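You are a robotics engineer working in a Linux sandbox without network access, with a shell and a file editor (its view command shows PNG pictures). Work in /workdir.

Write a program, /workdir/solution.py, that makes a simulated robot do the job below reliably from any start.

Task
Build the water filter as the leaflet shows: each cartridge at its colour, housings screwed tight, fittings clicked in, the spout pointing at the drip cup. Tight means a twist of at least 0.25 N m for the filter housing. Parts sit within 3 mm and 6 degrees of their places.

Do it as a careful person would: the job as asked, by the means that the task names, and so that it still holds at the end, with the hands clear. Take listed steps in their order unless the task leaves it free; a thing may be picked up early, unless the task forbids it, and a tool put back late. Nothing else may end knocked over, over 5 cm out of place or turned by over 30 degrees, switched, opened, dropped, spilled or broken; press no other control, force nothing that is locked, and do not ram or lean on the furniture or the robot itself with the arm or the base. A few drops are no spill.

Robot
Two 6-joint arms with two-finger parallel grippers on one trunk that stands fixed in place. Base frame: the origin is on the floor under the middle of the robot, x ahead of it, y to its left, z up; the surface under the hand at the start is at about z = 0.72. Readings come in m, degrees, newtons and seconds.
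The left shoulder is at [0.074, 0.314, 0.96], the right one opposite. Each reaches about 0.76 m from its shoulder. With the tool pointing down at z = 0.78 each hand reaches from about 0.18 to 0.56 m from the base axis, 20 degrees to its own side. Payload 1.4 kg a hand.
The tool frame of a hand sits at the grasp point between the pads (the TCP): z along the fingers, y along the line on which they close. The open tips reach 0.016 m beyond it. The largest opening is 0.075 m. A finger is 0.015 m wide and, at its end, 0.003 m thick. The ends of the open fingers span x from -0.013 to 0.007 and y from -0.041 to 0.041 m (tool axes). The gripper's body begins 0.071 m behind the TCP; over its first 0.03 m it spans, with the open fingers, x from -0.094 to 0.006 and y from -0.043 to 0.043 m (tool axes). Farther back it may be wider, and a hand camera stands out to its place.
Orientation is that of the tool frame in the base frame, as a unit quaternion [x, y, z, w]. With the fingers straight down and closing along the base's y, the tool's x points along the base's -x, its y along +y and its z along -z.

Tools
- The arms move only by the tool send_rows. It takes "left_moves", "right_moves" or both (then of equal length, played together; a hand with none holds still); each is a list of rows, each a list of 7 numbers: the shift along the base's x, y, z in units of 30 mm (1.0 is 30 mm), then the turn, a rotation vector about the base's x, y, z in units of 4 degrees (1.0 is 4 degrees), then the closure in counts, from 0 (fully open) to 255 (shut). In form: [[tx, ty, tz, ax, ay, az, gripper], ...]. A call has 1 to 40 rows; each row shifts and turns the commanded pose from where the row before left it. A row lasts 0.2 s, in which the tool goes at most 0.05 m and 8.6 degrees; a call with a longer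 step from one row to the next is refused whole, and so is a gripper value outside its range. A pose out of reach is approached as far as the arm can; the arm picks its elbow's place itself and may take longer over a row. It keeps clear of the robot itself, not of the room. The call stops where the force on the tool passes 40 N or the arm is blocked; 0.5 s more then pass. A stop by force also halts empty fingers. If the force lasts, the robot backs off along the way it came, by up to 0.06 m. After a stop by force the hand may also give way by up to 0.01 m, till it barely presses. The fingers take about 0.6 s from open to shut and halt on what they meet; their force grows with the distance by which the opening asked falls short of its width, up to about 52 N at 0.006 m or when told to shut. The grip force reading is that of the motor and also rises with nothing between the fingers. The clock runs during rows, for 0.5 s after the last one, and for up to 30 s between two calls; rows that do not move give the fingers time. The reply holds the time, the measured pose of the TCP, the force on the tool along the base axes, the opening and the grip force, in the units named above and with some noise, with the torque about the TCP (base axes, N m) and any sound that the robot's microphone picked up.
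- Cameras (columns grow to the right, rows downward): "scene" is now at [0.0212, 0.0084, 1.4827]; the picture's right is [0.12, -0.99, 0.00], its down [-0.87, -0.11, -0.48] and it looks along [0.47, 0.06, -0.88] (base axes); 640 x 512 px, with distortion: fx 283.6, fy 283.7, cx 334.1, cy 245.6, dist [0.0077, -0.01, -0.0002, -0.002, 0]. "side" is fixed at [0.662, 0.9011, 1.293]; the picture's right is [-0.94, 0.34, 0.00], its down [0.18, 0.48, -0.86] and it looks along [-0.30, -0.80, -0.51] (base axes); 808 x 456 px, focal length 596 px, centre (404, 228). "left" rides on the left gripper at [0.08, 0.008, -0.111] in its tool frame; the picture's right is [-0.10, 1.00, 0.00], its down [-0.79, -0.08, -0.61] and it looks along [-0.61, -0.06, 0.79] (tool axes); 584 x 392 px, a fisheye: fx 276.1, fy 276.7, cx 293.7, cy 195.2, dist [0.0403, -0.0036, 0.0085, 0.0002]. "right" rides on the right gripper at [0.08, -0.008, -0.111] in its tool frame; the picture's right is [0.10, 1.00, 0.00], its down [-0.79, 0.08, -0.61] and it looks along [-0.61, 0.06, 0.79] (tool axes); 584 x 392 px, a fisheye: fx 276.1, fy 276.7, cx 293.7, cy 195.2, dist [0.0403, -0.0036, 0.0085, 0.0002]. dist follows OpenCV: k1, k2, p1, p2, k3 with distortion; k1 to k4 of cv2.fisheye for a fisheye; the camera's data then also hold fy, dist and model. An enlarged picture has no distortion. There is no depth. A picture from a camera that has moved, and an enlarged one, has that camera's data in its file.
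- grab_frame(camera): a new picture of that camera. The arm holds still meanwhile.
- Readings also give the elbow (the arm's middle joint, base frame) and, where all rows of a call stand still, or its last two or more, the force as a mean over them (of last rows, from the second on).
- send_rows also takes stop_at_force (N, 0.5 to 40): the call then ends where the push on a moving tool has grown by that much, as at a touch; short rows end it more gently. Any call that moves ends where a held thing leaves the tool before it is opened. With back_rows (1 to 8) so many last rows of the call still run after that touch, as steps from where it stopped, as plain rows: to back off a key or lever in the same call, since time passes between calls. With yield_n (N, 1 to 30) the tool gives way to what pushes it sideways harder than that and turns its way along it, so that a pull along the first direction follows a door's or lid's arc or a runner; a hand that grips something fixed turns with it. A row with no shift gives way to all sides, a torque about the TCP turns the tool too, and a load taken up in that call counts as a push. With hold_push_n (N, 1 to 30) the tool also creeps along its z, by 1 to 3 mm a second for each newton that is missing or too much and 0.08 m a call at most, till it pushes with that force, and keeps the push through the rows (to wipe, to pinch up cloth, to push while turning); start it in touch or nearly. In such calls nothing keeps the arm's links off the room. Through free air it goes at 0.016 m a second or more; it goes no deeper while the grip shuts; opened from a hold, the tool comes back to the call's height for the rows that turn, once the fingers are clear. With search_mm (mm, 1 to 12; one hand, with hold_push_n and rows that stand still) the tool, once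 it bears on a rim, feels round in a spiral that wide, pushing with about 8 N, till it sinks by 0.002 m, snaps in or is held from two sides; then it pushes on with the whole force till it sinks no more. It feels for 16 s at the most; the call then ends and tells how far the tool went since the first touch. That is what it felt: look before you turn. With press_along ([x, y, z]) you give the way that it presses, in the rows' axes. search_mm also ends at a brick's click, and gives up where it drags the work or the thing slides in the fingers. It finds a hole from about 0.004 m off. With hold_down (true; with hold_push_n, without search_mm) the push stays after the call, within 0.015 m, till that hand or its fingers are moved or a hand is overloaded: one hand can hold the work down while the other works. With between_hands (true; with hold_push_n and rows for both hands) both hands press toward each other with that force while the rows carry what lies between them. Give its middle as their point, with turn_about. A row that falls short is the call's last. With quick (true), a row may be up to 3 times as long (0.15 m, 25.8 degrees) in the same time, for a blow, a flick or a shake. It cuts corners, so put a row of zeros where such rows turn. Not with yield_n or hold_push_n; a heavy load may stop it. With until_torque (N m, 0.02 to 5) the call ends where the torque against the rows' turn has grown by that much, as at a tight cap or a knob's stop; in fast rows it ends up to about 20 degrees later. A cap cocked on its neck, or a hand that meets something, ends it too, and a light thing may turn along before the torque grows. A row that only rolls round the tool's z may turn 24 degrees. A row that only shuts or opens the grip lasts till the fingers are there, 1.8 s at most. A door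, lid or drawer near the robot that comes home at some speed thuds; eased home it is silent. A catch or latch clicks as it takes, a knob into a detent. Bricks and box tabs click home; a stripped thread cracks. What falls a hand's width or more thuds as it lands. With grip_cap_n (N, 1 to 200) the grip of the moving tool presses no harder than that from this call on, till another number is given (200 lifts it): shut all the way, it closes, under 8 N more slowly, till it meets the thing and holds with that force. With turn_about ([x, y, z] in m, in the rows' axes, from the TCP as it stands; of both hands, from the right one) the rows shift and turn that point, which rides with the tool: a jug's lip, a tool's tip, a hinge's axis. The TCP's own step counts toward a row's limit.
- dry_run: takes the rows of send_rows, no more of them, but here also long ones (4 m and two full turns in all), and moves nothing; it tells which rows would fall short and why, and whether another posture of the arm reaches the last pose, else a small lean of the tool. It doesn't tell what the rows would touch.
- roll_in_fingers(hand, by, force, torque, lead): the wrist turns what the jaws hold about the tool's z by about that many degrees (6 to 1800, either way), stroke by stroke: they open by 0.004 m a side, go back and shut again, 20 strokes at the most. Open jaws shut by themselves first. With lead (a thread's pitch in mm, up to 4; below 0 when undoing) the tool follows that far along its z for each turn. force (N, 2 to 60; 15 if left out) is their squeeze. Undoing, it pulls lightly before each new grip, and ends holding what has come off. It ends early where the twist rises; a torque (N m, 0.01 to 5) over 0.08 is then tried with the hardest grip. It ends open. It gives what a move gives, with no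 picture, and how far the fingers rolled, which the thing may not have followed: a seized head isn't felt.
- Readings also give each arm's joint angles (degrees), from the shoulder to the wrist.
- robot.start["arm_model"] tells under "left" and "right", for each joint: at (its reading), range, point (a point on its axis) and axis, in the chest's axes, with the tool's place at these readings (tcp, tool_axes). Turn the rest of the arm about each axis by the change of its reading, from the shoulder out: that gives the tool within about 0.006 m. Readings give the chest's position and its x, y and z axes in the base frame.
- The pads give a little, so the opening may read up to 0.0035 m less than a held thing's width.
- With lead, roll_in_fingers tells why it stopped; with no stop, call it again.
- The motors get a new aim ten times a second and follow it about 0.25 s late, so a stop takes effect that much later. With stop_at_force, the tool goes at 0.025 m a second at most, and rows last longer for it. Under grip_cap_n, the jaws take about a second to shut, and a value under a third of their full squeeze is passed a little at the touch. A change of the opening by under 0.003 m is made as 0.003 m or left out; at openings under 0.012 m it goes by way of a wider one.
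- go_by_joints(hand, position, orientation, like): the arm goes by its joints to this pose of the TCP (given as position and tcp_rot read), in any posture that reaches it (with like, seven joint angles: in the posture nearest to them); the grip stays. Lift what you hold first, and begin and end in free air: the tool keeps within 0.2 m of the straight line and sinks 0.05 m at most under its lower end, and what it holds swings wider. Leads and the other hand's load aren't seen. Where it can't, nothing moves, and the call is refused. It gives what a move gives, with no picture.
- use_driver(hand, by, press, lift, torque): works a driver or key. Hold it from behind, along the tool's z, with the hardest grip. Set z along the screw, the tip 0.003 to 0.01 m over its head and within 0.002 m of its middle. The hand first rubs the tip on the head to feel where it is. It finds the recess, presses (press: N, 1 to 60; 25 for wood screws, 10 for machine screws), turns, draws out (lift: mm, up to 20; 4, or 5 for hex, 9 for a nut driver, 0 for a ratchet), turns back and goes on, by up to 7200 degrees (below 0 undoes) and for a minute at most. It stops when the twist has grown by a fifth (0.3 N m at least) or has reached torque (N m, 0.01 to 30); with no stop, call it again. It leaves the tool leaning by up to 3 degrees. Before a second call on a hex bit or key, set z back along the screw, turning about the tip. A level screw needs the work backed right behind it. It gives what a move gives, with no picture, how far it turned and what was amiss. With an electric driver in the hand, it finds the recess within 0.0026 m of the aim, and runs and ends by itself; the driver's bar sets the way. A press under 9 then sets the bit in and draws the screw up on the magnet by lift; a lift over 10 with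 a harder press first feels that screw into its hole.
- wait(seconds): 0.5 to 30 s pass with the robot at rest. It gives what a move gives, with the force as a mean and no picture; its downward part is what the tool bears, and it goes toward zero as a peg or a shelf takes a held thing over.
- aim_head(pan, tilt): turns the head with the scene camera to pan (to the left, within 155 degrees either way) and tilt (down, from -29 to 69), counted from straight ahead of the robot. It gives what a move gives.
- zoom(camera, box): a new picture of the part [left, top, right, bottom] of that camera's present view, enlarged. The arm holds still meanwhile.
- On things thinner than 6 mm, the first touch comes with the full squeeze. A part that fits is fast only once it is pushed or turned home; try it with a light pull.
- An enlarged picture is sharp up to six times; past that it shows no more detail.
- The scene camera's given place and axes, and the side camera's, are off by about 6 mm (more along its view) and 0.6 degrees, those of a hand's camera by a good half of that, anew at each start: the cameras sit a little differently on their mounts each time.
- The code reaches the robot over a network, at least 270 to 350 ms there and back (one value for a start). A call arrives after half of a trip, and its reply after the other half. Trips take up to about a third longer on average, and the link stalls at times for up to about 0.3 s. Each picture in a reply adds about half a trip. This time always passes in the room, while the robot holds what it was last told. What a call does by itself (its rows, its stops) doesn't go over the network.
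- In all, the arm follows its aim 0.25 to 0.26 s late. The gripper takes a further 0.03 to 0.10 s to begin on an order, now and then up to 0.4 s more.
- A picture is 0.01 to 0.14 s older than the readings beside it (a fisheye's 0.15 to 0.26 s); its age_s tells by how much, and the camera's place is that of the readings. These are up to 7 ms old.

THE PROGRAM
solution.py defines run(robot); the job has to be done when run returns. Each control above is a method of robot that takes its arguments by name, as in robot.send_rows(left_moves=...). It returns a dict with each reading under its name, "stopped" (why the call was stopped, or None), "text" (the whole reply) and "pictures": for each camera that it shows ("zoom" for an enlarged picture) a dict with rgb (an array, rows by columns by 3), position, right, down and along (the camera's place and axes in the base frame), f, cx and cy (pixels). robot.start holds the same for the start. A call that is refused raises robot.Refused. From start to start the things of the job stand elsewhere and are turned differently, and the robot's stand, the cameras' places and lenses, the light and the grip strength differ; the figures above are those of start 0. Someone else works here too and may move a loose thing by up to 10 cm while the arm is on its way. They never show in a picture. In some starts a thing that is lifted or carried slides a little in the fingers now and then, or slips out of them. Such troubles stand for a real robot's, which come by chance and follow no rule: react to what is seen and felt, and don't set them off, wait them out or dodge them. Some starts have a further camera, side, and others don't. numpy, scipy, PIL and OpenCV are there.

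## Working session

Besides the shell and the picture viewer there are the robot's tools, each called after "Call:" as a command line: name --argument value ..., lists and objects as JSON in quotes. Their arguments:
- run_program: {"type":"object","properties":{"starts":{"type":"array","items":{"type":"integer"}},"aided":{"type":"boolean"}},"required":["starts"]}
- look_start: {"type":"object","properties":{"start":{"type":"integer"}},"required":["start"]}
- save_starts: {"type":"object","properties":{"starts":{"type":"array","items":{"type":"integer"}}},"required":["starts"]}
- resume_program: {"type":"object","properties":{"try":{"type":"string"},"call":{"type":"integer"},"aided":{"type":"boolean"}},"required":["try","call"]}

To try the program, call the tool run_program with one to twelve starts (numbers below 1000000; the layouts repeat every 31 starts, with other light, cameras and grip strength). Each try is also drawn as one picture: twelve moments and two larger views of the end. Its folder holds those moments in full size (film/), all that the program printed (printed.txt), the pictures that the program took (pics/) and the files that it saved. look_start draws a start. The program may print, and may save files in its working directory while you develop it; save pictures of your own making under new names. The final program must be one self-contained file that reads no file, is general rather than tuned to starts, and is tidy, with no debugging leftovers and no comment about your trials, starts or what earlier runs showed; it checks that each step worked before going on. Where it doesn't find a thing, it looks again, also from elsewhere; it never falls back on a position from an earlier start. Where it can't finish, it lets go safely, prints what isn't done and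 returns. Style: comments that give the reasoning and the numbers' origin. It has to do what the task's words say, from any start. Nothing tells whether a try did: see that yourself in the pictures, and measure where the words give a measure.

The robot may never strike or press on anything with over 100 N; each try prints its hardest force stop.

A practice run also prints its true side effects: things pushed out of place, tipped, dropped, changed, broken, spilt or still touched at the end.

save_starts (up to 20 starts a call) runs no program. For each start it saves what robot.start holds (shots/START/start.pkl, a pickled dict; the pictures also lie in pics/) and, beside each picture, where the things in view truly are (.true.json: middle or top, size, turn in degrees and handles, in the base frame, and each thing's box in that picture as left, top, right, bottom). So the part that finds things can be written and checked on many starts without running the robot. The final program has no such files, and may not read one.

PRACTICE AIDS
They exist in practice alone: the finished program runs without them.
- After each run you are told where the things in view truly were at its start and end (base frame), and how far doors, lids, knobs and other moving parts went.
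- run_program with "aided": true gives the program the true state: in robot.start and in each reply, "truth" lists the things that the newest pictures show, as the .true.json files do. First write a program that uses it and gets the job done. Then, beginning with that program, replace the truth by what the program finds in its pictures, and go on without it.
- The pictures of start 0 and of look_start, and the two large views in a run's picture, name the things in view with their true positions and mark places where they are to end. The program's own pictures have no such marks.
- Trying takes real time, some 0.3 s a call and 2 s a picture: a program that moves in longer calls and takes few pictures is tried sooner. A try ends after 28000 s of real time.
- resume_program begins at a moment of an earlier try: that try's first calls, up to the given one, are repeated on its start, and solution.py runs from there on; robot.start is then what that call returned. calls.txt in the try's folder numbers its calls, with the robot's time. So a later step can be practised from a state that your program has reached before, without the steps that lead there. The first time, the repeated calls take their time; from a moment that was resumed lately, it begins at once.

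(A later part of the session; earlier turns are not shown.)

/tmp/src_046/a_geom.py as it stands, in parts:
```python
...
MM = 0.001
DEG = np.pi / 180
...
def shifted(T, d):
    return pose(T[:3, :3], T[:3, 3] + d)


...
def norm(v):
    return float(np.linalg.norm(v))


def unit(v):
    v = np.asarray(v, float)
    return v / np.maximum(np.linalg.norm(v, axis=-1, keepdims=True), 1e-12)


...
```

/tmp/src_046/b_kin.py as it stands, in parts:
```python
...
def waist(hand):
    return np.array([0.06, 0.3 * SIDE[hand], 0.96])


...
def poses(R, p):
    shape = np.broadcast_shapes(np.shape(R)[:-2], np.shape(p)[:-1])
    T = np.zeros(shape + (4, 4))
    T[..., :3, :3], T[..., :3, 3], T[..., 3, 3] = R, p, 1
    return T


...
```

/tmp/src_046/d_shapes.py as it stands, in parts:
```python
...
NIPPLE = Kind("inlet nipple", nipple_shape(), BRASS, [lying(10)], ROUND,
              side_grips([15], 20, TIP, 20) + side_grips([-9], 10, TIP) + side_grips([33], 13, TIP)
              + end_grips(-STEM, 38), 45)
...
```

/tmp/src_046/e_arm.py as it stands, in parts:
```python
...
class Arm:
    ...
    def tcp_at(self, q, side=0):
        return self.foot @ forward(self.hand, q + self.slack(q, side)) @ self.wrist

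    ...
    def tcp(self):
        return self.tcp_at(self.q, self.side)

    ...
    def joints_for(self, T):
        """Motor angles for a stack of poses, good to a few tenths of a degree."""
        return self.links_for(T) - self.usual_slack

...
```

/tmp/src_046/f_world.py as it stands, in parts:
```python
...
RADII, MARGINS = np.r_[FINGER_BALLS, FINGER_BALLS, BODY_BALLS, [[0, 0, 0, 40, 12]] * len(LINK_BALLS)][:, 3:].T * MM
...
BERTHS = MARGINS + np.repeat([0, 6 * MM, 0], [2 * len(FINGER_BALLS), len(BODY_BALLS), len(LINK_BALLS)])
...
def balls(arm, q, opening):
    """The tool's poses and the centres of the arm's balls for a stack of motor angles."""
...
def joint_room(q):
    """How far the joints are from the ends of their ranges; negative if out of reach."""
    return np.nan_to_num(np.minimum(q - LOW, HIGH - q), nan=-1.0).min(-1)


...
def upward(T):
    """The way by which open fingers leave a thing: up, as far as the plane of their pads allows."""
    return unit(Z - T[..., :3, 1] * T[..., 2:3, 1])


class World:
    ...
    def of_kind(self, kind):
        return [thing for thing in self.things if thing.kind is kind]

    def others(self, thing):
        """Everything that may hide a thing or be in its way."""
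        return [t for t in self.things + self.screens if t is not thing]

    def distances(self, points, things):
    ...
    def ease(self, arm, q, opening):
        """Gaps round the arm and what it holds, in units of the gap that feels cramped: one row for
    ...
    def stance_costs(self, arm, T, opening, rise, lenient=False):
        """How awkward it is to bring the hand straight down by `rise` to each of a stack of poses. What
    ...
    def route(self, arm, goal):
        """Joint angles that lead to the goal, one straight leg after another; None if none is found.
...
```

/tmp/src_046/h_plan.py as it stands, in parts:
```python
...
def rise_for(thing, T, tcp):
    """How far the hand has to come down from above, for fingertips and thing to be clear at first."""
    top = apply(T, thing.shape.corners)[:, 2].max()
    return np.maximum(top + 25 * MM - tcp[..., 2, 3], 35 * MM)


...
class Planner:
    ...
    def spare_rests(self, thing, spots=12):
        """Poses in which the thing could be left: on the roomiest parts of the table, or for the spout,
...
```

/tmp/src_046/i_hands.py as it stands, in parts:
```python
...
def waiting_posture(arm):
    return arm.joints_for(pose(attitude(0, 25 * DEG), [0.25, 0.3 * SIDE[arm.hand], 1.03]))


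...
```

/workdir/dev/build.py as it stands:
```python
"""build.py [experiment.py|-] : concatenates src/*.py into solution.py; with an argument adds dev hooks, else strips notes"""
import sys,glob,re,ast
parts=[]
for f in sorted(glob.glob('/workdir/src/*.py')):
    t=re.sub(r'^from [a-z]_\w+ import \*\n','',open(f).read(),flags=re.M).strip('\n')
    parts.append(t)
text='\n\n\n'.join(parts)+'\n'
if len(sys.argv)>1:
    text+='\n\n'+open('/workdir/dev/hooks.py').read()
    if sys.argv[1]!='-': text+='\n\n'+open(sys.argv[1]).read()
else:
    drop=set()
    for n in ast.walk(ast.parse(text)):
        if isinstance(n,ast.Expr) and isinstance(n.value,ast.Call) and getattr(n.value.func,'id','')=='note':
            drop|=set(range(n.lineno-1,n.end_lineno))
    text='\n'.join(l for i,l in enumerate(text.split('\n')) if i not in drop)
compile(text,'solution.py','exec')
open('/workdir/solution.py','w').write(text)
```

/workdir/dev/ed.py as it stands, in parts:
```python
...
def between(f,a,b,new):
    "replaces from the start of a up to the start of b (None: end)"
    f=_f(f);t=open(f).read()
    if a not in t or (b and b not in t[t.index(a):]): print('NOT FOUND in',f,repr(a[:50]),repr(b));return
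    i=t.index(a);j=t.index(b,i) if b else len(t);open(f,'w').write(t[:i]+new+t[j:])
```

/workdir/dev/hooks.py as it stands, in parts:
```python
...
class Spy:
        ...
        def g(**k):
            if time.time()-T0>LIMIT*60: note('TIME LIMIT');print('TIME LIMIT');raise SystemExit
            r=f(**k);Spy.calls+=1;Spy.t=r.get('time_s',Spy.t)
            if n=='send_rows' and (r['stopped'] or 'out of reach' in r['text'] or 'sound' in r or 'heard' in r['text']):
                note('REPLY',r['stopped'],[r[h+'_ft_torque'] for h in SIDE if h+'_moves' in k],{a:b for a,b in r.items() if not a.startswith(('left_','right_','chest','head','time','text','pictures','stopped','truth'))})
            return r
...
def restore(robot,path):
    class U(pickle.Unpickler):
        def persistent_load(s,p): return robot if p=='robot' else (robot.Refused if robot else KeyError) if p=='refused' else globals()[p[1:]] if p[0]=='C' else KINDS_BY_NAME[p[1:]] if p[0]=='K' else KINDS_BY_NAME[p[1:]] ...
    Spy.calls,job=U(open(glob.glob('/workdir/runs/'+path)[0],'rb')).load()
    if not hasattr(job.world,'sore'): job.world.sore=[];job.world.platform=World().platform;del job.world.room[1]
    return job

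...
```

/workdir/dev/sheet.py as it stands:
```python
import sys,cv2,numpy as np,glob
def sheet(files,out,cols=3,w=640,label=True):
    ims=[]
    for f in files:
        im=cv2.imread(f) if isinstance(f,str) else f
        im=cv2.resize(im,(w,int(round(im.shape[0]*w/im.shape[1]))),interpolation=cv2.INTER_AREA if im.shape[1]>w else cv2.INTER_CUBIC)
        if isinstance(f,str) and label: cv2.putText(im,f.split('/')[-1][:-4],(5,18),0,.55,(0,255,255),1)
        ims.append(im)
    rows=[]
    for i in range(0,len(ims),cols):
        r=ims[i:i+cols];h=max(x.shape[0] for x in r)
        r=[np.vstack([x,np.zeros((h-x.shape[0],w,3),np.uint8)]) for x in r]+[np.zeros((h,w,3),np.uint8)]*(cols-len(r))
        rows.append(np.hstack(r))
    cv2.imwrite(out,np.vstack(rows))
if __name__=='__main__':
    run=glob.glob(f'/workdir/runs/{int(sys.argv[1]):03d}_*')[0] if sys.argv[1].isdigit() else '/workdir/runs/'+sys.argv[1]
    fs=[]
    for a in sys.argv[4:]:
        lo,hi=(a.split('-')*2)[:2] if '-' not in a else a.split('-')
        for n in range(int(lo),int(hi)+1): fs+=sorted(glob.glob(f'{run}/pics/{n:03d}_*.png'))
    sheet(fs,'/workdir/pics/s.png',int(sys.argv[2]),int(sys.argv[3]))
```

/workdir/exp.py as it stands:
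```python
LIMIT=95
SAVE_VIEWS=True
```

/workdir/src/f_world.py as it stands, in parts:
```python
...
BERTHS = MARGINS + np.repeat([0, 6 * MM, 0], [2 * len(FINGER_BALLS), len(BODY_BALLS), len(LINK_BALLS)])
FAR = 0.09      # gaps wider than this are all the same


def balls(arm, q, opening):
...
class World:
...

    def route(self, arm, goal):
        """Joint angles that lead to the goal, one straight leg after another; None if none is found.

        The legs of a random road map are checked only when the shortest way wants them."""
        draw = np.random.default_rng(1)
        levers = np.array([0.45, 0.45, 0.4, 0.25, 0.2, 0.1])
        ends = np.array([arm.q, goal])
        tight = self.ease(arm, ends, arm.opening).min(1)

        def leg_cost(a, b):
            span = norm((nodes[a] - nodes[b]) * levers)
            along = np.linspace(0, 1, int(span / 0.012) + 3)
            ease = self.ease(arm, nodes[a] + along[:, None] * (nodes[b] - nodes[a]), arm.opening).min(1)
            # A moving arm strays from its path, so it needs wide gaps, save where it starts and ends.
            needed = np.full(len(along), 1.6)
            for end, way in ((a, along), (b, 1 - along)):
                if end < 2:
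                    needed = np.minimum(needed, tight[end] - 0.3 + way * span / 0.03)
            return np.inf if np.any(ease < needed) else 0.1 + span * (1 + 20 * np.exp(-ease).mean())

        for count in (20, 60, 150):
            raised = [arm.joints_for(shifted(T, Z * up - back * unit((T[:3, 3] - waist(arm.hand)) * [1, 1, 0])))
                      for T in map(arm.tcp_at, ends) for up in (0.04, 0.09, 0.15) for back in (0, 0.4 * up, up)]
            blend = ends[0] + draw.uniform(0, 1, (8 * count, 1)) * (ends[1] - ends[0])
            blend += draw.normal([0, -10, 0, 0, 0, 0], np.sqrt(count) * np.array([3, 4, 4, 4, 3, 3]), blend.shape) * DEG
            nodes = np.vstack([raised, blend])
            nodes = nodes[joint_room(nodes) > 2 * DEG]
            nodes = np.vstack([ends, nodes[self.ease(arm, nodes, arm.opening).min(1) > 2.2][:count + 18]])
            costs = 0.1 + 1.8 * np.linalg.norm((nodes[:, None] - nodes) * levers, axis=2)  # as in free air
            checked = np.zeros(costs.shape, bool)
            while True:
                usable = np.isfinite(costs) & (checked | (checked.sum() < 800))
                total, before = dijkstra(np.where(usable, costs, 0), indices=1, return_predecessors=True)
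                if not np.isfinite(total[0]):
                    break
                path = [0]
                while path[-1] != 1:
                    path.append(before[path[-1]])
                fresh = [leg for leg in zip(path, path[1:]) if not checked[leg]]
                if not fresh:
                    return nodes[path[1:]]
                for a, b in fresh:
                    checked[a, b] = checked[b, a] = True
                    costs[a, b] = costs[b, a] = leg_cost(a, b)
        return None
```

```bash
cd /workdir && cat > dev/x40.py <<'E'
import sys;sys.path[:0]=['/workdir/dev']
from off import *
np.set_printoptions(precision=2,suppress=True,linewidth=200)
def why(w,arm,q):
    T,c=balls(arm,q[None],arm.opening);out=[]
    for name,t in [(t.kind.name,t) for t in w.others(arm.held)]+[('room%d'%i,t) for i,t in enumerate(w.room)]+[('idle',w.idle[arm.hand]),('plat',w.platform)]:
        cr=15*MM if t is w.platform else BERTHS if t.loose else MARGINS
        e=((w.distances(c,[t])-RADII)/cr)[0];out.append((round(float(e.min()),2),name,int(e.argmin())))
    return T[0,:3,3],sorted(out)[:3]
if __name__=='__main__':
  for run,ck,hand,a,b in (('046_start85','0596','left',[-64.86,68.48,-37.98,48.92,-29.77,-111.2],[19.04,34.54,32.18,30.71,-26.12,-74.75]),
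     ('046_start78','0604','right',[62.,69.38,-39.91,25.6,42.97,-44.72],[4.09,46.86,-0.31,12.,29.9,-40.19]),
     ('046_start71','0649','right',[71.47,75.47,-50.65,64.86,-30.29,-84.15],[-12.27,32.77,34.4,18.71,-30.5,-93.71])):
    job=restore(None,run+'/ck/'+ck+'.pkl');w=job.world;arm=job.arms[hand];a=np.array(a)*DEG;b=np.array(b)*DEG
    print(run,len(RADII))
    for s in np.linspace(0,1,9): print(s,*why(w,arm,a+s*(b-a)))
    T=arm.tcp_at(a)
    for up,back in ((.04,0),(.04,.016),(.04,.04),(.09,0),(.09,.036),(.09,.09),(.15,.06),(.15,.15)):
        q=arm.joints_for(shifted(T,Z*up-back*unit((T[:3,3]-waist(arm.hand))*[1,1,0])));print('up',up,back,q/DEG,why(w,arm,q)[1] if np.isfinite(q).all() else '')
E
python3 dev/x40.py; sed -n 505,523p runs/046_start85/notes.txt | cut -c1-200
```

```text
046_start85 61
0.0 [ 0.19 -0.25  0.78] [(0.66, 'plat', 7), (3.04, 'idle', 58), (3.62, 'knob', 36)]
0.125 [ 0.27 -0.19  0.78] [(3.33, 'plat', 53), (3.93, 'block', 45), (3.93, 'inlet nipple', 45)]
0.25 [ 0.34 -0.13  0.78] [(-1.62, 'housing', 36), (-0.3, 'ceramic cartridge', 36), (0.17, 'spacer disc', 60)]
0.375 [ 0.39 -0.05  0.78] [(-4.71, 'carbon cartridge', 32), (-4.58, 'housing', 36), (-2.55, 'spacer disc', 46)]
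0.5 [0.42 0.03 0.78] [(-6.14, 'housing', 45), (-4.12, 'housing', 31), (-3.81, 'sediment cartridge', 45)]
0.625 [0.43 0.1  0.78] [(-6.09, 'housing', 31), (-4.59, 'sediment cartridge', 31), (-0.71, 'base', 22)]
0.75 [0.42 0.17 0.78] [(2.95, 'housing', 51), (3.33, 'plat', 53), (3.93, 'block', 45)]
0.875 [0.39 0.24 0.78] [(3.33, 'plat', 53), (3.93, 'block', 45), (3.93, 'inlet nipple', 45)]
1.0 [0.36 0.29 0.78] [(3.33, 'plat', 53), (3.93, 'block', 45), (3.93, 'inlet nipple', 45)]
up 0.04 0 [ -64.78   65.11  -40.15   54.74  -29.57 -111.1 ] [(0.41, 'plat', 1), (0.62, 'idle', 60), (3.93, 'block', 45)]
up 0.04 0.016 [ -64.4    60.22  -30.55   50.25  -29.62 -110.68] [(0.16, 'plat', 1), (0.79, 'idle', 52), (3.93, 'block', 45)]
up 0.04 0.04 [ -63.8    54.25  -18.99   45.    -29.7  -109.99] [(-0.21, 'plat', 1), (0.98, 'idle', 51), (3.93, 'block', 45)]
up 0.09 0 [ -64.67   62.58  -46.67   63.86  -29.58 -110.99] [(-5.44, 'idle', 51), (0.9, 'plat', 1), (3.93, 'block', 45)]
up 0.09 0.036 [ -63.79   51.21  -25.21   54.26  -29.7  -109.98] [(-2.36, 'idle', 51), (0.56, 'plat', 0), (3.93, 'block', 45)]
up 0.09 0.09 [ -62.21   39.2    -3.79   45.77  -29.91 -108.16] [(0.47, 'plat', 0), (3.93, 'block', 45), (3.93, 'inlet nipple', 45)]
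up 0.15 0.06 [ -63.     42.34  -23.28   61.66  -29.81 -109.07] [(0.56, 'idle', 51), (3.33, 'plat', 53), (3.93, 'block', 45)]
up 0.15 0.15 [ -59.76   22.99    7.29   52.33  -30.17 -105.34] [(3.33, 'plat', 53), (3.93, 'block', 45), (3.93, 'inlet nipple', 45)]
046_start78 61
0.0 [0.27 0.27 0.77] [(1.14, 'idle', 60), (2.88, 'base', 51), (3.33, 'plat', 53)]
0.125 [0.34 0.23 0.78] [(-3.03, 'housing', 51), (-1.95, 'carbon cartridge', 51), (-0.29, 'base', 51)]
0.25 [0.4  0.18 0.78] [(-4.84, 'housing', 39), (-3.73, 'housing', 49), (-2.55, 'ceramic cartridge', 39)]
0.375 [0.45 0.13 0.78] [(-5.47, 'housing', 44), (-4.23, 'carbon cartridge', 44), (-1.9, 'spacer disc', 41)]
0.5 [0.49 0.07 0.78] [(0.53, 'housing', 38), (1.67, 'spacer disc', 38), (2.34, 'carbon cartridge', 41)]
0.625 [0.53 0.   0.78] [(3.33, 'plat', 53), (3.93, 'block', 45), (3.93, 'inlet nipple', 45)]
0.75 [ 0.55 -0.07  0.78] [(3.33, 'plat', 53), (3.58, 'spout', 52), (3.67, 'block', 51)]
0.875 [ 0.56 -0.14  0.78] [(3.22, 'spout', 52), (3.33, 'plat', 53), (3.86, 'block', 52)]
1.0 [ 0.56 -0.21  0.78] [(3.33, 'plat', 53), (3.93, 'block', 45), (3.93, 'inlet nipple', 45)]
up 0.04 0 [ 61.92  66.12 -42.17  31.62  42.9  -44.82] [(-1.5, 'idle', 60), (3.33, 'plat', 53), (3.93, 'block', 45)]
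up 0.04 0.016 [ 61.67  60.92 -31.96  26.81  43.03 -45.11] [(-1.57, 'idle', 60), (3.33, 'plat', 53), (3.93, 'block', 45)]
up 0.04 0.04 [ 61.28  54.69 -19.9   21.3   43.22 -45.58] [(-0.32, 'idle', 60), (3.33, 'plat', 53), (3.93, 'block', 45)]
up 0.09 0 [ 61.82  63.85 -49.16  40.97  42.95 -44.94] [(-1.93, 'idle', 60), (3.33, 'plat', 53), (3.93, 'block', 45)]
up 0.09 0.036 [ 61.24  51.75 -26.26  30.64  43.24 -45.62] [(-0.88, 'idle', 60), (3.33, 'plat', 53), (3.93, 'block', 45)]
up 0.09 0.09 [ 60.2   39.33  -4.15  21.8   43.75 -46.87] [(3.32, 'idle', 60), (3.33, 'plat', 53), (3.93, 'block', 45)]
up 0.15 0.06 [ 60.67  42.75 -24.07  37.91  43.53 -46.31] [(-2.83, 'idle', 32), (3.33, 'plat', 53), (3.93, 'block', 45)]
up 0.15 0.15 [ 58.56  22.78   7.35  28.26  44.53 -48.88] [(3.33, 'plat', 53), (3.93, 'block', 45), (3.93, 'inlet nipple', 45)]
046_start71 61
0.0 [0.33 0.14 0.78] [(0.49, 'idle', 58), (2.5, 'plat', 48), (3.93, 'block', 45)]
0.125 [0.41 0.08 0.78] [(-1.32, 'housing', 4), (-0.73, 'base', 1), (1.33, 'seal ring', 0)]
0.25 [ 0.46 -0.01  0.78] [(-4.41, 'housing', 43), (-3.19, 'ceramic cartridge', 43), (-1.39, 'spacer disc', 45)]
0.375 [ 0.49 -0.1   0.78] [(-5.63, 'housing', 41), (-5.06, 'carbon cartridge', 15), (-1.81, 'spacer disc', 45)]
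0.5 [ 0.5  -0.19  0.78] [(-3.09, 'housing', 15), (-1.72, 'sediment cartridge', 41), (-0.94, 'housing', 47)]
0.625 [ 0.49 -0.28  0.78] [(-0.76, 'housing', 47), (0.37, 'spacer disc', 46), (0.74, 'sediment cartridge', 48)]
0.75 [ 0.46 -0.36  0.78] [(-1.66, 'spout', 17), (3.33, 'plat', 53), (3.93, 'block', 45)]
0.875 [ 0.41 -0.43  0.78] [(-1.1, 'spout', 45), (3.33, 'plat', 53), (3.47, 'block', 36)]
1.0 [ 0.34 -0.49  0.78] [(2.09, 'room1', 51), (2.61, 'spout', 48), (3.33, 'plat', 53)]
up 0.04 0 [ 71.43  72.44 -53.28  70.61 -30.08 -84.2 ] [(-0.37, 'idle', 58), (2.52, 'plat', 48), (3.93, 'block', 45)]
up 0.04 0.016 [ 71.84  65.89 -40.22  64.34 -30.06 -83.73] [(0.74, 'idle', 58), (1.96, 'plat', 48), (3.93, 'block', 45)]
up 0.04 0.04 [ 72.51  58.94 -26.56  58.01 -30.03 -82.96] [(1.14, 'plat', 48), (2.41, 'idle', 58), (3.93, 'block', 45)]
up 0.09 0 [ 71.37  72.08 -63.93  81.59 -30.08 -84.26] [(-1.83, 'idle', 60), (3.33, 'plat', 53), (3.93, 'block', 45)]
up 0.09 0.036 [ 72.33  56.26 -33.18  67.2  -30.04 -83.16] [(-1.67, 'idle', 60), (2.31, 'plat', 14), (3.93, 'block', 45)]
up 0.09 0.09 [ 74.07  43.28  -9.42  57.4  -29.92 -81.17] [(0.91, 'plat', 14), (1.35, 'idle', 60), (3.93, 'block', 45)]
up 0.15 0.06 [ 72.98  47.09 -30.15  73.71 -30.   -82.42] [(-1.05, 'idle', 60), (3.33, 'plat', 53), (3.93, 'block', 45)]
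up 0.15 0.15 [ 76.48  26.91   2.97  62.72 -29.72 -78.42] [(3.33, 'plat', 53), (3.93, 'block', 45), (3.93, 'inlet nipple', 45)]
#589 1397s held sup 0.71 n 189 sh 0.87 [ 0.83  0.01 -0.11 -0.01 -0.03  0.09]
#590 1397s base sup 0.95 n 43 sh 0.10 [ 0.23  0.72  0.1   0.11 -0.21  0.1 ]
#591 1404s at [ 0.22 -0.56  6.64] [-0.04  0.02] [-0.5  0.2 -1.2]
#592 1404s held sup 0.81 n 167 sh 0.77 [-1.05  0.1   0.17  0.1   0.65  0.01]
#592 1404s at [ 0.08 -1.61  6.8 ] [0.09 0.67] [-0.5  0.2 -1.2]
#596 1412s base sup 0.95 n 192 sh 0.43 [ 0.28  0.23 -0.17  0.04  0.04  0.03]
#596 1412s seated drip grid 0.99 124 [ 1.06  1.76 -0.24] [-0.13  1.17] 0.05
#596 1412s CHECKPOINT install inlet nipple -112 cpu 115
#596 1412s stops inlet nipple 132 7.76 58 133
#596 1412s target False [0.36 0.25 0.73] 5 12
#596 1412s PLAN inlet nipple 3.46 left 48 0
#601 1422s loose sup 0.99 n 92 sh 1.00 [ 0.91 -0.04  1.51  0.28 -0.34 -0.19] 1.0 [0.49]
#602 1426s land [ 1.2  -1.18 -0.13]
#603 1430s down [-0.34  0.78  1.42]
#604 1433s down [ 0.76 -1.72  0.62]
#605 1434s grip 12.8 41.7 [ 0.09 -1.25  0.03 -0.19  0.11 -0.03]
#607 1438s held sup 0.80 n 84 sh 0.91 [-1.7  -0.09  0.54 -1.43  1.43 -3.55]
#607 1438s noway 43.25 [0.82 3.33] [ 19.04  34.54  32.18  30.71 -26.12 -74.75] [ -64.86   68.48  -37.98   48.92  -29.77 -111.2 ]
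#607 1438s TROUBLE advance no free way
```

```bash
cd /workdir && cat > dev/x41.py <<'E'
"routes from the waiting posture to many stances that the planner accepts"
import sys;sys.path[:0]=['/workdir/dev']
from off import *
from x40 import why
import time
np.set_printoptions(precision=2,suppress=True,linewidth=200)
rng=np.random.default_rng(0);bad=0;n=0;tt=[];legs=[]
for run,ck in (('046_start85','0596'),('046_start78','0604'),('046_start71','0649')):
    job=restore(None,run+'/ck/'+ck+'.pkl');w=job.world;t=w.of_kind(NIPPLE)[0]
    rests=[t.T]+job.planner.spare_rests(t);cases=[]
    for arm in job.arms.values():
        for T0 in [rests[0]]+[rests[i] for i in rng.choice(len(rests),30)]:
            t.T=T0;tcp=(T0@NIPPLE.turns@np.array([g.T for g in NIPPLE.grips])[:,None]).reshape(-1,4,4)
            rise=rise_for(t,T0,tcp);c=w.stance_costs(arm,tcp,0.03,rise,True);ok=np.flatnonzero(c<7)
            if len(ok):
                q=arm.joints_for(poses(tcp[ok,:3,:3],tcp[ok,:3,3]+upward(tcp[ok])*rise[ok,None]));e=w.ease(arm,q,0.03).min(1)
                cases+=[(e[k]-abs(q[k,0]),arm,T0,q[k],c[ok][k]) for k in np.argsort(e-np.abs(q[:,0]))[:1]]
    cases.sort(key=lambda c:c[0])
    for _,arm,T0,q,c in cases[:14]:
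        t.T=T0;arm.q=waiting_posture(arm);arm.opening=0.03;t0=time.time();r=w.route(arm,q);tt.append(time.time()-t0);n+=1;bad+=r is None
        if r is not None: legs.append(len(r))
        if r is None or '-v' in sys.argv: print(run,arm.hand,q/DEG,'cost %.1f'%c,why(w,arm,q)[1][:2],r is None or len(r),'%.1fs'%tt[-1],flush=True)
print(bad,'of',n,'mean %.1f max %.1f s'%(np.mean(tt),max(tt)),'legs',np.bincount(legs))
E
time python3 dev/x41.py
```

```text
046_start85 right [ 65.29  75.84 -51.14  21.35  15.86   6.14] cost 6.1 [(-0.02, 'idle', 60), (2.43, 'plat', 52)] True 1.5s
046_start85 right [ 70.36  66.35 -31.    11.88 -31.29  24.48] cost 4.6 [(0.31, 'plat', 52), (0.49, 'idle', 60)] True 1.6s
046_start85 right [ 62.43  71.22 -42.77  23.46 -26.01  53.86] cost 5.3 [(0.54, 'idle', 60), (3.33, 'plat', 53)] True 1.7s
046_start78 right [ 74.77  71.43 -43.79  20.47 -22.97   0.38] cost 5.2 [(0.05, 'idle', 58), (0.88, 'plat', 52)] True 1.7s
046_start78 right [ 67.53  70.22 -40.13  13.66  15.18 -41.97] cost 5.2 [(-0.06, 'idle', 60), (3.33, 'plat', 53)] True 1.7s
046_start78 left [-67.18  71.88 -44.73  24.59 -28.34  58.15] cost 6.4 [(0.42, 'idle', 60), (1.56, 'plat', 32)] True 1.5s
046_start78 right [  67.01   66.74  -35.03   25.73   10.63 -104.  ] cost 4.9 [(0.57, 'housing', 52), (1.17, 'idle', 60)] True 1.8s
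046_start71 right [ 74.63  67.41 -41.91  58.5  -20.04  -8.52] cost 5.4 [(-0.08, 'idle', 58), (0.53, 'plat', 44)] True 1.8s
046_start71 right [ 71.21  62.66 -33.16  59.51  -9.88 -76.78] cost 5.1 [(-0.04, 'plat', 38), (1.73, 'idle', 58)] True 1.7s
046_start71 right [ 67.75  54.88 -16.6   26.17  17.31 -82.72] cost 6.8 [(-0.09, 'plat', 14), (0.49, 'idle', 60)] True 1.5s
046_start71 right [ 65.92  55.69 -16.72  29.69 -37.22  76.5 ] cost 5.4 [(-0.07, 'plat', 51), (1.73, 'idle', 60)] True 1.7s
046_start71 left [-65.65  63.43 -32.86  24.43 -29.67  39.07] cost 2.1 [(-0.02, 'idle', 60), (2.73, 'plat', 32)] True 1.8s
046_start71 left [-68.54  68.09 -47.47  49.85 -18.69  76.7 ] cost 3.8 [(0.13, 'idle', 60), (0.57, 'plat', 32)] True 1.8s
046_start71 right [  69.17   71.92  -52.93   77.02   -3.7  -111.5 ] cost 3.3 [(0.26, 'idle', 58), (1.13, 'plat', 32)] True 1.6s
046_start71 left [ 55.68  13.87  57.16  18.05 -39.13  79.45] cost 5.3 [(0.04, 'room3', 60), (0.63, 'plat', 51)] True 1.0s
046_start71 left [ 55.68  13.87  57.16  18.05 -39.13  79.45] cost 5.3 [(0.04, 'room3', 60), (0.63, 'plat', 51)] True 1.2s
046_start71 left [ 55.68  13.87  57.16  18.05 -39.13  79.45] cost 5.3 [(0.04, 'room3', 60), (0.63, 'plat', 51)] True 1.1s
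046_start71 right [  71.76   69.65  -42.91   61.47  -22.23 -113.29] cost 2.7 [(0.46, 'idle', 58), (1.25, 'plat', 48)] True 1.8s
18 of 42 mean 0.9 max 1.8 s legs [ 0  4 18  2]
real	0m43.251s
user	0m41.960s
sys	0m0.208s
```

```bash
cd /workdir && ./e <<'E'
between('f','    def route(self, arm, goal):',None,'''    def route(self, arm, goal):
        """Joint angles that lead to the goal, one straight leg after another; None if none is found.

        The legs of a random road map are checked only when the shortest way wants them. Each round has
        more nodes, and lets the arm stay cramped for longer where it starts and ends."""
        draw = np.random.default_rng(1)
        ends = np.array([arm.q, goal])
        tight = self.ease(arm, ends, arm.opening).min(1)

        def gaps(q):
            """The ease of some postures, and what they need: a moving arm strays from its path."""
            away = np.linalg.norm((q[:, None] - ends) * LEVERS, axis=2)
            return self.ease(arm, q, arm.opening).min(1), np.minimum(1.6, (tight - 0.3 + away / leeway).min(1))

        def leg_cost(a, b):
            span = norm((b - a) * LEVERS)
            ease, needed = gaps(np.linspace(a, b, int(span / 0.012) + 3))
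            return np.inf if np.any(ease < needed) else 0.1 + span * (1 + 20 * np.exp(-ease).mean())

        for count, leeway in ((20, 0.03), (60, 0.03), (60, 0.08), (150, 0.2)):
            raised = [arm.joints_for(shifted(T, Z * up - back * unit((T[:3, 3] - waist(arm.hand)) * [1, 1, 0])))
                      for T in map(arm.tcp_at, ends) for up in (0.04, 0.09, 0.15) for back in (0, 0.4 * up, up)]
            ways_out = [q for end in ends if count > 20 for q in self.way_out(arm, end, draw)]
            blend = ends[0] + draw.uniform(0, 1, (8 * count, 1)) * (ends[1] - ends[0])
            blend += draw.normal([0, -10, 0, 0, 0, 0], np.sqrt(count) * np.array([3, 4, 4, 4, 3, 3]), blend.shape) * DEG
            nodes = np.vstack([*ways_out, raised, blend])
            nodes = nodes[joint_room(nodes) > 2 * DEG]
            ease, needed = gaps(nodes)
            nodes = np.vstack([ends, nodes[ease > needed + 0.018 / leeway][:len(ways_out) + len(raised) + count]])
            costs = 0.1 + 1.8 * np.linalg.norm((nodes[:, None] - nodes) * LEVERS, axis=2)  # as in free air
            checked = np.zeros(costs.shape, bool)
            while True:
                usable = np.isfinite(costs) & (checked | (checked.sum() < 800))
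                total, before = dijkstra(np.where(usable, costs, 0), indices=1, return_predecessors=True)
                if not np.isfinite(total[0]):
                    break
                path = [0]
                while path[-1] != 1:
                    path.append(before[path[-1]])
                fresh = [leg for leg in zip(path, path[1:]) if not checked[leg]]
                if not fresh:
                    return nodes[path[1:]]
                for a, b in fresh:
                    checked[a, b] = checked[b, a] = True
                    costs[a, b] = costs[b, a] = leg_cost(nodes[a], nodes[b])
        return None

    def way_out(self, arm, q, draw):
        """Postures that lead from a cramped one to a roomy one: each the best of many steps from the last."""
        for _ in range(8):
            steps = q + unit(draw.normal(size=(120, 6))) * draw.uniform(0.015, 0.05, (120, 1)) / LEVERS
            steps = steps[joint_room(steps) > 2 * DEG]
            if not len(steps):
                return
            cramp = sum(np.exp(-2 * self.ease(arm, (q + share * (steps - q)), arm.opening)).max(1) for share in (0.5, 1))
            q = steps[np.argmin(cramp)]
            yield q
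''')
sub('f','''FAR = 0.09      # gaps wider than this are all the same
''','''FAR = 0.09      # gaps wider than this are all the same
LEVERS = np.array([0.45, 0.45, 0.4, 0.25, 0.2, 0.1])    # roughly how far a radian of each joint moves the hand
''')
E
grep -n "LEVERS" src/[a-e]*.py | head -3; python3 dev/build.py exp.py && time python3 dev/x41.py
```

```text
046_start78 right [ 74.77  71.43 -43.79  20.47 -22.97   0.38] cost 5.2 [(0.05, 'idle', 58), (0.88, 'plat', 52)] True 6.1s
046_start78 right [  67.01   66.74  -35.03   25.73   10.63 -104.  ] cost 4.9 [(0.57, 'housing', 52), (1.17, 'idle', 60)] True 6.5s
2 of 42 mean 1.2 max 6.5 s legs [ 0  4 16 18  2]
real	0m55.582s
user	0m54.276s
sys	0m0.192s
```

```bash
cd /workdir && ./e <<'E'
sub('f','''        draw = np.random.default_rng(1)
        ends = np.array([arm.q, goal])
''','''        draw, ends = self.draw, np.array([arm.q, goal])
''')
sub('f','''            ways_out = [q for end in ends if count > 20 for q in self.way_out(arm, end, draw)]
''','''            ways_out = [*self.trail, *(q for end in ends if count > 20 for q in self.way_out(arm, end))]
''')
sub('f','''                if not fresh:
                    return nodes[path[1:]]
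''','''                if not fresh:
                    self.trail = nodes[path[:-1]]
                    return nodes[path[1:]]
''')
sub('f','''    def way_out(self, arm, q, draw):''','''    def way_out(self, arm, q):''')
sub('f','''            steps = q + unit(draw.normal(size=(120, 6))) * draw.uniform(0.015, 0.05, (120, 1)) / LEVERS
''','''            steps = q + unit(self.draw.normal(size=(120, 6))) * self.draw.uniform(0.015, 0.05, (120, 1)) / LEVERS
''')
sub('f','''        self.sore = []          # arms and their postures in which the present step has gone wrong
''','''        self.sore = []          # arms and their postures in which the present step has gone wrong
        self.trail = []         # the postures by which the last route came, for it may be the only way back
        self.draw = np.random.default_rng(1)
''')
E
grep -n "job.world.sore=\[\]" dev/*.py; sed -i "s/^    return job$/    if not hasattr(job.world,'trail'): job.world.trail=[];job.world.draw=np.random.default_rng(1)\n    return job/" dev/hooks.py; python3 dev/build.py exp.py && grep -n "trail" solution.py | head; time python3 dev/x41.py
```

```text
dev/hooks.py:68:    if not hasattr(job.world,'sore'): job.world.sore=[];job.world.platform=World().platform;del job.world.room[1]
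1272:        self.trail = []         # the postures by which the last route came, for it may be the only way back
1370:            ways_out = [*self.trail, *(q for end in ends if count > 20 for q in self.way_out(arm, end))]
1389:                    self.trail = nodes[path[:-1]]
2706:    if not hasattr(job.world,'trail'): job.world.trail=[];job.world.draw=np.random.default_rng(1)
046_start78 right [ 74.77  71.43 -43.79  20.47 -22.97   0.38] cost 5.2 [(0.05, 'idle', 58), (0.88, 'plat', 52)] True 6.4s
046_start78 right [  67.01   66.74  -35.03   25.73   10.63 -104.  ] cost 4.9 [(0.57, 'housing', 52), (1.17, 'idle', 60)] True 6.4s
2 of 42 mean 1.0 max 6.4 s legs [ 0  5 17 16  2]
real	0m47.603s
user	0m46.244s
sys	0m0.216s
```

```bash
cd /workdir && sed -n 1,360p src/c_fit.py | grep -v '^$' | sed -n 1,330p
```

```text
from a_geom import *
# ----------------------------------------------------------------------------------------------
# Fitting a known shape to the edges in a picture
# ----------------------------------------------------------------------------------------------
# Edges are looked for in log RGB, where a step is the same under any light or colour cast. Each
# edge of a shape names the mix of channels that is higher on its inner side; ANY takes both signs.
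NONE, ANY, BRIGHT, DARK, BLUE, RED, ORANGE, GREEN, YELLOW = range(9)
MIXES = np.array([[0, 0, 0], [1 / 3, 1 / 3, 1 / 3], [1 / 3, 1 / 3, 1 / 3], [-1 / 3, -1 / 3, -1 / 3],
                  [-1, 0, 1], [1, -1, 0], [1, 0, -1], [-.5, 1, -.5], [.5, .5, -1]], np.float32)
HALF_STEP = 0.15    # a step of this height counts half as much as a perfect one
WHITE, BLACK, NAVY, GLASS, CLAY, RUBBER, LEAF, BRASS, BARS, METAL = range(10)   # colours of surfaces
class Shape:
    """Edges and solids of a thing in its own frame; all lengths are given in mm."""
    def __init__(self, spacing=3.0, pitch=12.0, stretch=(0, 0)):
        self.spacing, self.pitch = spacing, pitch   # between edge points, and between skin points
        self.stretch = np.array([*stretch, 0])
        self.rows = []      # point, tangent, inner side, two face normals, mix as outline / as crease
        self.flanks = []    # rings on round walls: their outline depends on the viewpoint
        self.boxes = []
        self.drums = []
        self.skin = []      # point, normal and colour of places on the solids
        self.clarity = 1.0  # the share of its edges that a good picture shows
        self.twins = []     # displacements at which most of its edges meet others of them
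    def edge(self, points, tangent, inner, face1, face2, outline, crease):
        columns = [np.broadcast_to(np.asarray(a, float), points.shape)
                   for a in (points * MM, tangent, inner, face1, face2)]
        self.rows.append(np.hstack(columns + [np.tile([outline, crease], (len(points), 1))]))
    def line(self, p, q, face1, face2, outline, crease=NONE, inner=None):
        p, q = np.array(p, float), np.array(q, float)
        n = max(2, int(round(norm(q - p) / self.spacing)))
        points = p + (np.arange(n)[:, None] + 0.5) / n * (q - p)
        inner = -(np.array(face1) + face2) if inner is None else inner
        self.edge(points, unit(q - p), inner, face1, face2, outline, crease)
    def patch(self, x0, x1, y0, y1, z, mix):
        """A coloured rectangle on a level face."""
        for p, q, inner in (((x0, y0), (x1, y0), Y), ((x0, y1), (x1, y1), -Y),
                            ((x0, y0), (x0, y1), X), ((x1, y0), (x1, y1), -X)):
            self.line((*p, z), (*q, z), Z, Z, NONE, mix, inner)
    def rim(self, r, z, face1, face2, outline, crease, inner, at=(0, 0)):
        """A circle between two faces; their normals and the inner side are (radial, axial) pairs.
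        With a stretch, its quarters are pulled apart into a rectangle with round corners."""
        n = 4 * max(2, int(round(np.pi / 2 * r / self.spacing)))
        a = (np.arange(n) + 0.5) * 2 * np.pi / n
        radial = np.stack([np.cos(a), np.sin(a), 0 * a], 1)
        centres = np.sign(radial) * self.stretch
        for out in (X, Y, -X, -Y):
            side = np.abs(np.cross(Z, out)) * self.stretch
            count = int(round(2 * norm(side) / self.spacing))
            radial = np.vstack([radial, np.tile(out, (count, 1))])
            centres = np.vstack([centres, out * self.stretch + np.outer(np.linspace(-1, 1, count), side)])
        face1, face2, inner = (v[0] * radial + v[1] * Z for v in (face1, face2, inner))
        self.edge([*at, z] + centres + r * radial, np.cross(Z, radial), inner, face1, face2, outline, crease)
    def top_rim(self, r, z, wall, outline, crease, at=(0, 0)):
        """The rim of a top face, outer (wall 1) or inner (wall -1); the mixes are those of the top."""
        self.rim(r, z, (0, 1), (wall, 0), outline, crease, (-wall, 0), at)
    def band(self, r, z, mix, toward):
        """A change of colour round a wall; the mix lies above (toward 1) or below (-1) it."""
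        self.rim(r, z, (1, 0), (1, 0), NONE, mix, (0, toward))
    def flank(self, p, q, r0, r1, mix):
        """A round wall between two points of its axis."""
        p, q = np.array(p, float), np.array(q, float)
        n = max(2, int(round(norm(q - p) / self.spacing)))
        for s in (np.arange(n) + 0.5) / n:
            self.flanks.append([*(p + s * (q - p)) * MM, *unit(q - p), (r0 + s * (r1 - r0)) * MM, mix])
    def lathe(self, mix, *profile):
        """The outline of a turned profile of (r, z) points that has the material on its left."""
        points = np.array(profile, float)
        normals = unit(np.diff(points, axis=0))[:, ::-1] * [1, -1]
        for (r, z), before, after in zip(points[1:], normals, normals[1:]):
            if before[0] * after[1] > before[1] * after[0]:
                self.rim(r, z, before, after, mix, NONE, -(before + after))
        for (r0, z0), (r1, z1), normal in zip(points, points[1:], normals):
            if normal[0] > 0.9 and z1 - z0 > 2 and not self.stretch.any():
                self.flank((0, 0, z0), (0, 0, z1), r0, r1, mix)
            elif normal[0] > 0.9 and z1 - z0 > 2:
                for a in np.arange(15, 360, 30) * DEG:
                    before, out, after = (rot(Z * (a + k * 15 * DEG)) @ X for k in (-1, 0, 1))
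                    foot = np.sign(out) * self.stretch + r0 * out
                    self.line(foot + Z * z0, foot + Z * z1, before, after, mix)
    def outline_box(self, x, y, z0, z1, mix, corner=0.0):
        """The outline of an upright box with half widths x and y, leaving out its round corners."""
        for s in (1, -1):
            for z, cap in ((z0, -Z), (z1, Z)):
                self.line((corner - x, s * y, z), (x - corner, s * y, z), cap, s * Y, mix)
                self.line((s * x, corner - y, z), (s * x, y - corner, z), cap, s * X, mix)
            for t in (1, -1):
                u, v = s * (x - 0.3 * corner), t * (y - 0.3 * corner)
                self.line((u, v, z0), (u, v, z1), s * X, t * Y, mix)
    def box(self, low, high, colour=None):
        low, high = np.array(low, float), np.array(high, float)
        self.boxes.append((low * MM, high * MM))
        if colour is not None:
            for axis in range(3):
                for end, sign in ((low, -1), (high, 1)):
                    ticks = [[end[k]] if k == axis else self.ticks(low[k], high[k]) for k in range(3)]
                    self.paint(np.stack(np.meshgrid(*ticks), -1).reshape(-1, 3), sign * np.eye(3)[axis], colour)
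    def drum(self, r, z0, z1, colour=None, bore=0.0, at=(0, 0)):
        self.drums.append((*np.multiply([*at, bore, r, z0, z1], MM), colour != GLASS))
        if colour is not None:
            circles = [(r, z, 1, 0) for z in self.ticks(z0, z1)]
            circles += [(s, z, 0, up) for s in self.ticks(bore, r) for z, up in ((z0, -1), (z1, 1))]
            for s, z, out, up in circles:
                a = np.linspace(0, 2 * np.pi, max(3, int(6.3 * s / self.pitch)), endpoint=False)
                radial = np.stack([np.cos(a), np.sin(a), 0 * a], 1)
                self.paint([*at, z] + s * radial, out * radial + up * Z, colour)
    def ticks(self, low, high):
        n = max(1, int(round((high - low) / self.pitch)))
        return low + (np.arange(n) + 0.5) / n * (high - low)
    def paint(self, points, normals, colour):
        self.skin.append(np.column_stack([points * MM, np.broadcast_to(normals, points.shape),
                                          np.full(len(points), colour)]))
    def close(self):
        self.rows = np.vstack(self.rows + [np.zeros((0, 17))])
        self.flanks = np.array(self.flanks).reshape(-1, 8)
        self.skin = np.vstack(self.skin + [np.zeros((0, 7))])
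        ends = [end for box in self.boxes for end in box]
        ends += [(x + s * r, y + s * r, z) for x, y, _, r, z0, z1, _ in self.drums for s, z in ((-1, z0), (1, z1))]
        self.corners = np.stack(np.meshgrid(*zip(np.min(ends, 0), np.max(ends, 0))), -1).reshape(-1, 3)
        self.centre = self.corners.mean(0)
        return self
    def distance(self, points):
        """Distance of points (own frame) from the solids; negative inside them."""
        beyond = [np.maximum(low - points, points - high) for low, high in self.boxes]
        for x, y, bore, r, z0, z1, _ in self.drums:
            s, z = np.hypot(points[:, 0] - x, points[:, 1] - y), points[:, 2]
            beyond.append(np.stack([np.maximum(s - r, bore - s) if bore else s - r, np.maximum(z0 - z, z - z1)], 1))
        return np.min([np.sqrt((np.maximum(b, 0) ** 2).sum(1)) + np.minimum(b.max(1), 0) for b in beyond], 0)
    def hides(self, eye, points, grow, glass=False):
        """Which points lie behind the solids, grown by `grow`, as seen from the eye (own frame)."""
        d = points - eye
        d = np.where(np.abs(d) < 1e-9, 1e-9, d)
        hidden = np.zeros(len(points), bool)
        for low, high in self.boxes:
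            t0, t1 = (low - grow - eye) / d, (high + grow - eye) / d
            enter, leave = np.minimum(t0, t1).max(1), np.maximum(t0, t1).min(1)
            hidden |= (enter < leave) & (enter < 1) & (leave > 0)
        a = d[:, 0] ** 2 + d[:, 1] ** 2
        for x, y, bore, r, z0, z1, opaque in self.drums:
            if not (opaque or glass):
                continue
            hollow = bore > r / 2       # a thin wall counts as the surface along its middle
            ox, oy = eye[0] - x, eye[1] - y
            b = ox * d[:, 0] + oy * d[:, 1]
            square = b * b - a * (ox * ox + oy * oy - ((r + bore) / 2 if hollow else r + grow) ** 2)
            root = np.sqrt(np.maximum(square, 0))
            t0, t1 = (-b - root) / a, (-b + root) / a
            s0, s1 = (z0 - grow - eye[2]) / d[:, 2], (z1 + grow - eye[2]) / d[:, 2]
            s0, s1 = np.maximum(np.minimum(s0, s1), 0), np.minimum(np.maximum(s0, s1), 1)
            if hollow:
                hidden |= (square > 0) & (((t0 > s0) & (t0 < s1)) | ((t1 > s0) & (t1 < s1)))
            else:
                hidden |= (square > 0) & (np.maximum(t0, s0) < np.minimum(t1, s1))
        return hidden
    def seen_from(self, eye):
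        """Points, tangents, inner sides and mixes of the edges, and which of them face the eye."""
        rows = self.rows
        toward = unit(eye - rows[:, :3])
        facing = [(toward * rows[:, k:k + 3]).sum(1) for k in (9, 12)]
        both = (facing[0] > 0.12) & (facing[1] > 0.12)
        one = facing[0] * facing[1] < 0
        mix = np.where(both, rows[:, 16], np.where(one, rows[:, 15], NONE))
        parts = [(rows[:, :3], rows[:, 3:6], rows[:, 6:9], mix)]
        if len(self.flanks):
            centre, axis, r, mix = np.split(self.flanks, [3, 6, 7], axis=1)
            across = eye - centre
            across -= axis * (across * axis).sum(1, keepdims=True)
            cosine = np.minimum(r / np.linalg.norm(across, axis=1, keepdims=True), 1)
            across = unit(across)
            for side in (1, -1):
                out = across * cosine + side * np.cross(axis, across) * np.sqrt(1 - cosine ** 2)
                parts.append((centre + r * out, axis, -out, mix[:, 0]))
        points, tangents, inner, mix = (np.concatenate(c) for c in zip(*parts))
        end_on = np.abs((unit(points - eye) * tangents).sum(1)) > 0.95
        shown = (mix != NONE) & ~end_on & ~self.hides(eye, points, -0.5 * MM, glass=True)
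        return points, tangents, inner, mix.astype(int), shown
class View:
    """An undistorted picture and the pose (right, down, along) of its camera."""
    def __init__(self, picture, T):
        self.rgb = picture["rgb"]
        self.f = picture["f"]
        self.centre = np.array([picture["cx"], picture["cy"]]) - 0.5
        self.size = np.array(self.rgb.shape[1::-1])
        self.T = T
        self.covers = []    # (shape, pose, margin) of what may stand in front of other things
        self.free = np.ones(self.rgb.shape[:2], np.uint8)       # zero where the fingers are
        self.slopes, self.colours = {}, None
    @property
    def log(self):
        return np.log(self.rgb.astype(np.float32) + 12)     # the offset tames noise in the dark
    @property
    def eye(self):
        return self.T[:3, 3]
    def project(self, points):
        c = (np.asarray(points, float) - self.eye) @ self.T[:3, :3]
        return c[..., :2] / np.maximum(c[..., 2:], 1e-3) * self.f + self.centre
    def rays(self, pixels):
        xy = (np.asarray(pixels, float) - self.centre) / self.f
        return np.concatenate([xy, np.ones_like(xy[..., :1])], -1) @ self.T[:3, :3].T
    def at_height(self, pixels, z):
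        d = self.rays(pixels)
        return self.eye + d * (z - self.eye[2]) / np.minimum(d[..., 2:], -0.02)
    def shows(self, points, margin=2):
        """Which points lie in the picture with nothing known in front of them."""
        u = self.project(points)
        shown = np.all((u > margin) & (u < self.size - 1 - margin), axis=1)
        shown[shown] = self.free[tuple(np.clip(u[shown], 0, self.size - 1)[:, ::-1].astype(int).T)] > 0
        for shape, T, grow in self.covers:
            back = inv(T)
            shown[shown] = ~shape.hides(apply(back, self.eye), apply(back, points[shown]), grow)
        return shown
    def slope(self, level):
        """Gradients at a level of the image pyramid, scaled to read as the height of a step in 4096ths."""
        if level not in self.slopes:
            image = self.log
            for _ in range(level):
                image = cv2.pyrDown(image)
            image = cv2.GaussianBlur(image, (0, 0), 0.8)
            self.slopes[level] = [cv2.Sobel(image, -1, i, 1 - i, scale=0.4 * 4096).astype(np.int16) for i in (1, 0)]
        return self.slopes[level]
class Outline:
    """The edges of a shape as a view should show them, and how a nudge of the shape moves them."""
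    def __init__(self, view, shape, T, most=400):
        points, tangents, inner, mix, shown = shape.seen_from(apply(inv(T), view.eye))
        points = apply(T, points)
        self.possible = int(shown.sum())
        shown[shown] = view.shows(points[shown])
        self.index = np.flatnonzero(shown)
        self.count = len(self.index)
        if self.count > most:
            self.index = self.index[np.linspace(0, self.count - 1, most).astype(int)]
        points, self.mix = points[self.index], mix[self.index]
        self.view = view
        self.pixels = view.project(points)
        R = view.T[:3, :3]
        depth = (points - view.eye) @ R[:, 2]
        xy = (self.pixels - view.centre) / view.f
        move = (R.T[None, :2] - xy[:, :, None] * R[:, 2]) * (view.f / depth)[:, None, None]
        along, inward = (np.einsum("nij,nj->ni", move, v[self.index] @ T[:3, :3].T)
                         for v in (tangents, inner))
        normal = unit(along)[:, ::-1] * [1, -1]
        self.normal = normal * np.where((normal * inward).sum(1) < 0, -1, 1)[:, None]
        # The shapes are good to about 0.2 mm, which is more than a pixel in a close view.
        self.grain = max(1.0, 0.2 * MM * view.f / np.median(depth)) if self.count else 1.0
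        self.motion = np.concatenate([move, np.cross((points - T[:3, 3])[:, None], move)], 2)
    def steps(self, pixels, level):
        """Height of the expected step at the given places (one row of them for each edge point)."""
        grid = (pixels / 2 ** level).astype(np.float32)
        mixes = MIXES[self.mix] / 4096
        step = sum(np.einsum("nkc,nc->nk", cv2.remap(g, grid, None, cv2.INTER_LINEAR),
                             mixes * self.normal[:, i:i + 1].astype(np.float32))
                   for i, g in enumerate(self.view.slope(level)))
        return np.where((self.mix == ANY)[:, None], np.abs(step), np.maximum(step, 0))
    def match(self, reach):
        """Distance to the best edge across each edge point, and how clear that edge is."""
        level = int(np.clip(np.log2(reach / 4), 0, 3))
        offsets = np.linspace(-reach - 2 ** level, reach + 2 ** level, 25)
        step = self.steps(self.pixels[:, None] + offsets[:, None] * self.normal[:, None], level)
        peak = (step[:, 1:-1] >= step[:, :-2]) & (step[:, 1:-1] > step[:, 2:])
        clear = step[:, 1:-1] / (step[:, 1:-1] + HALF_STEP) * peak
        k = np.argmax(clear * np.exp(-(offsets[1:-1] / reach) ** 2), axis=1)
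        n = np.arange(len(k))
        left, top, right = step[n, k], step[n, k + 1], step[n, k + 2]
        between = np.clip(0.5 * (left - right) / np.minimum(left - 2 * top + right, -1e-6), -1, 1)
        return offsets[k + 1] + between * (offsets[1] - offsets[0]), clear[n, k]
class Fit:
    """A fitted pose T with its covariance; `support` is the share of edges found where it puts them."""
    def __init__(self, T, cov, support=0.0, count=0, share=0.0):
        self.T, self.cov, self.support, self.count, self.share = T, cov, support, count, share
def search(view, shape, T, cov):
    """Coarse stage of a fit: random nudges drawn ever closer round the best ones so far."""
    draw = np.random.default_rng(0)
    prior, information = T, inv(cov)
    for _ in range(7):
        outline = Outline(view, shape, T, most=120)
        if outline.count < 8:
            break
        width = np.sqrt(np.einsum("nia,ab,nib->", outline.motion, cov, outline.motion) / len(outline.mix))
        if width < 1.5:
            break
        nudges = draw.standard_normal((500, 6)) @ np.linalg.cholesky(cov).T
        nudges[0] = 0
        pixels = outline.pixels[:, None] + (outline.motion @ nudges.T).transpose(0, 2, 1)
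        step = outline.steps(pixels, int(np.clip(np.log2(width / 3), 0, 3)))
        total = nudges + difference(T, prior)
        score = (step / (step + 2 * HALF_STEP)).mean(0) - 0.002 * ((total @ information) * total).sum(1)
        best = nudges[np.argsort(-score)[:12]]
        T = nudged(T, best[:3].mean(0))
        cov = 0.2 * cov + 0.8 * np.cov(best.T)
    return T
def fit(view, shape, prior, cov):
    """The pose near the prior (uncertain by cov) at which the shape's edges meet those of the picture."""
    found = refine(view, shape, search(view, shape, prior, cov), prior, cov)
    return max([found] + [refine(view, shape, found.T @ twin, prior, cov) for twin in shape.twins],
               key=lambda f: f.support)
def refine(view, shape, T, prior, cov):
    """Fine stage of a fit: robust least squares on the distances to the nearest edges."""
    information = inv(cov)
    for reach in (6, 4, 3, 2, 2):
        outline = Outline(view, shape, T)
        if outline.count < 8:
            return Fit(prior, cov)
        reach *= outline.grain
        gap, clear = outline.match(reach)
        J = np.einsum("ni,nia->na", outline.normal, outline.motion)
        away = difference(T, prior)
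        d = np.zeros(6)
        for _ in range(4):
            # Neighbouring points err together, so all of them count as about 60 readings to 0.5 px.
            weight = clear / (1 + ((gap - J @ d) / (0.35 * reach)) ** 2) * min(1, 60 / len(gap))
            weight /= (0.5 * outline.grain) ** 2
            total = (J.T * weight) @ J + information
            d = np.linalg.solve(total, (J.T * weight) @ gap - information @ away)
        T = nudged(T, d)
    found = (np.abs(gap - J @ d) < 1.2 * outline.grain) & (clear > 0.25)
    return Fit(T, inv(total), float(found.mean()) / shape.clarity, outline.count, outline.count / outline.possible)
```

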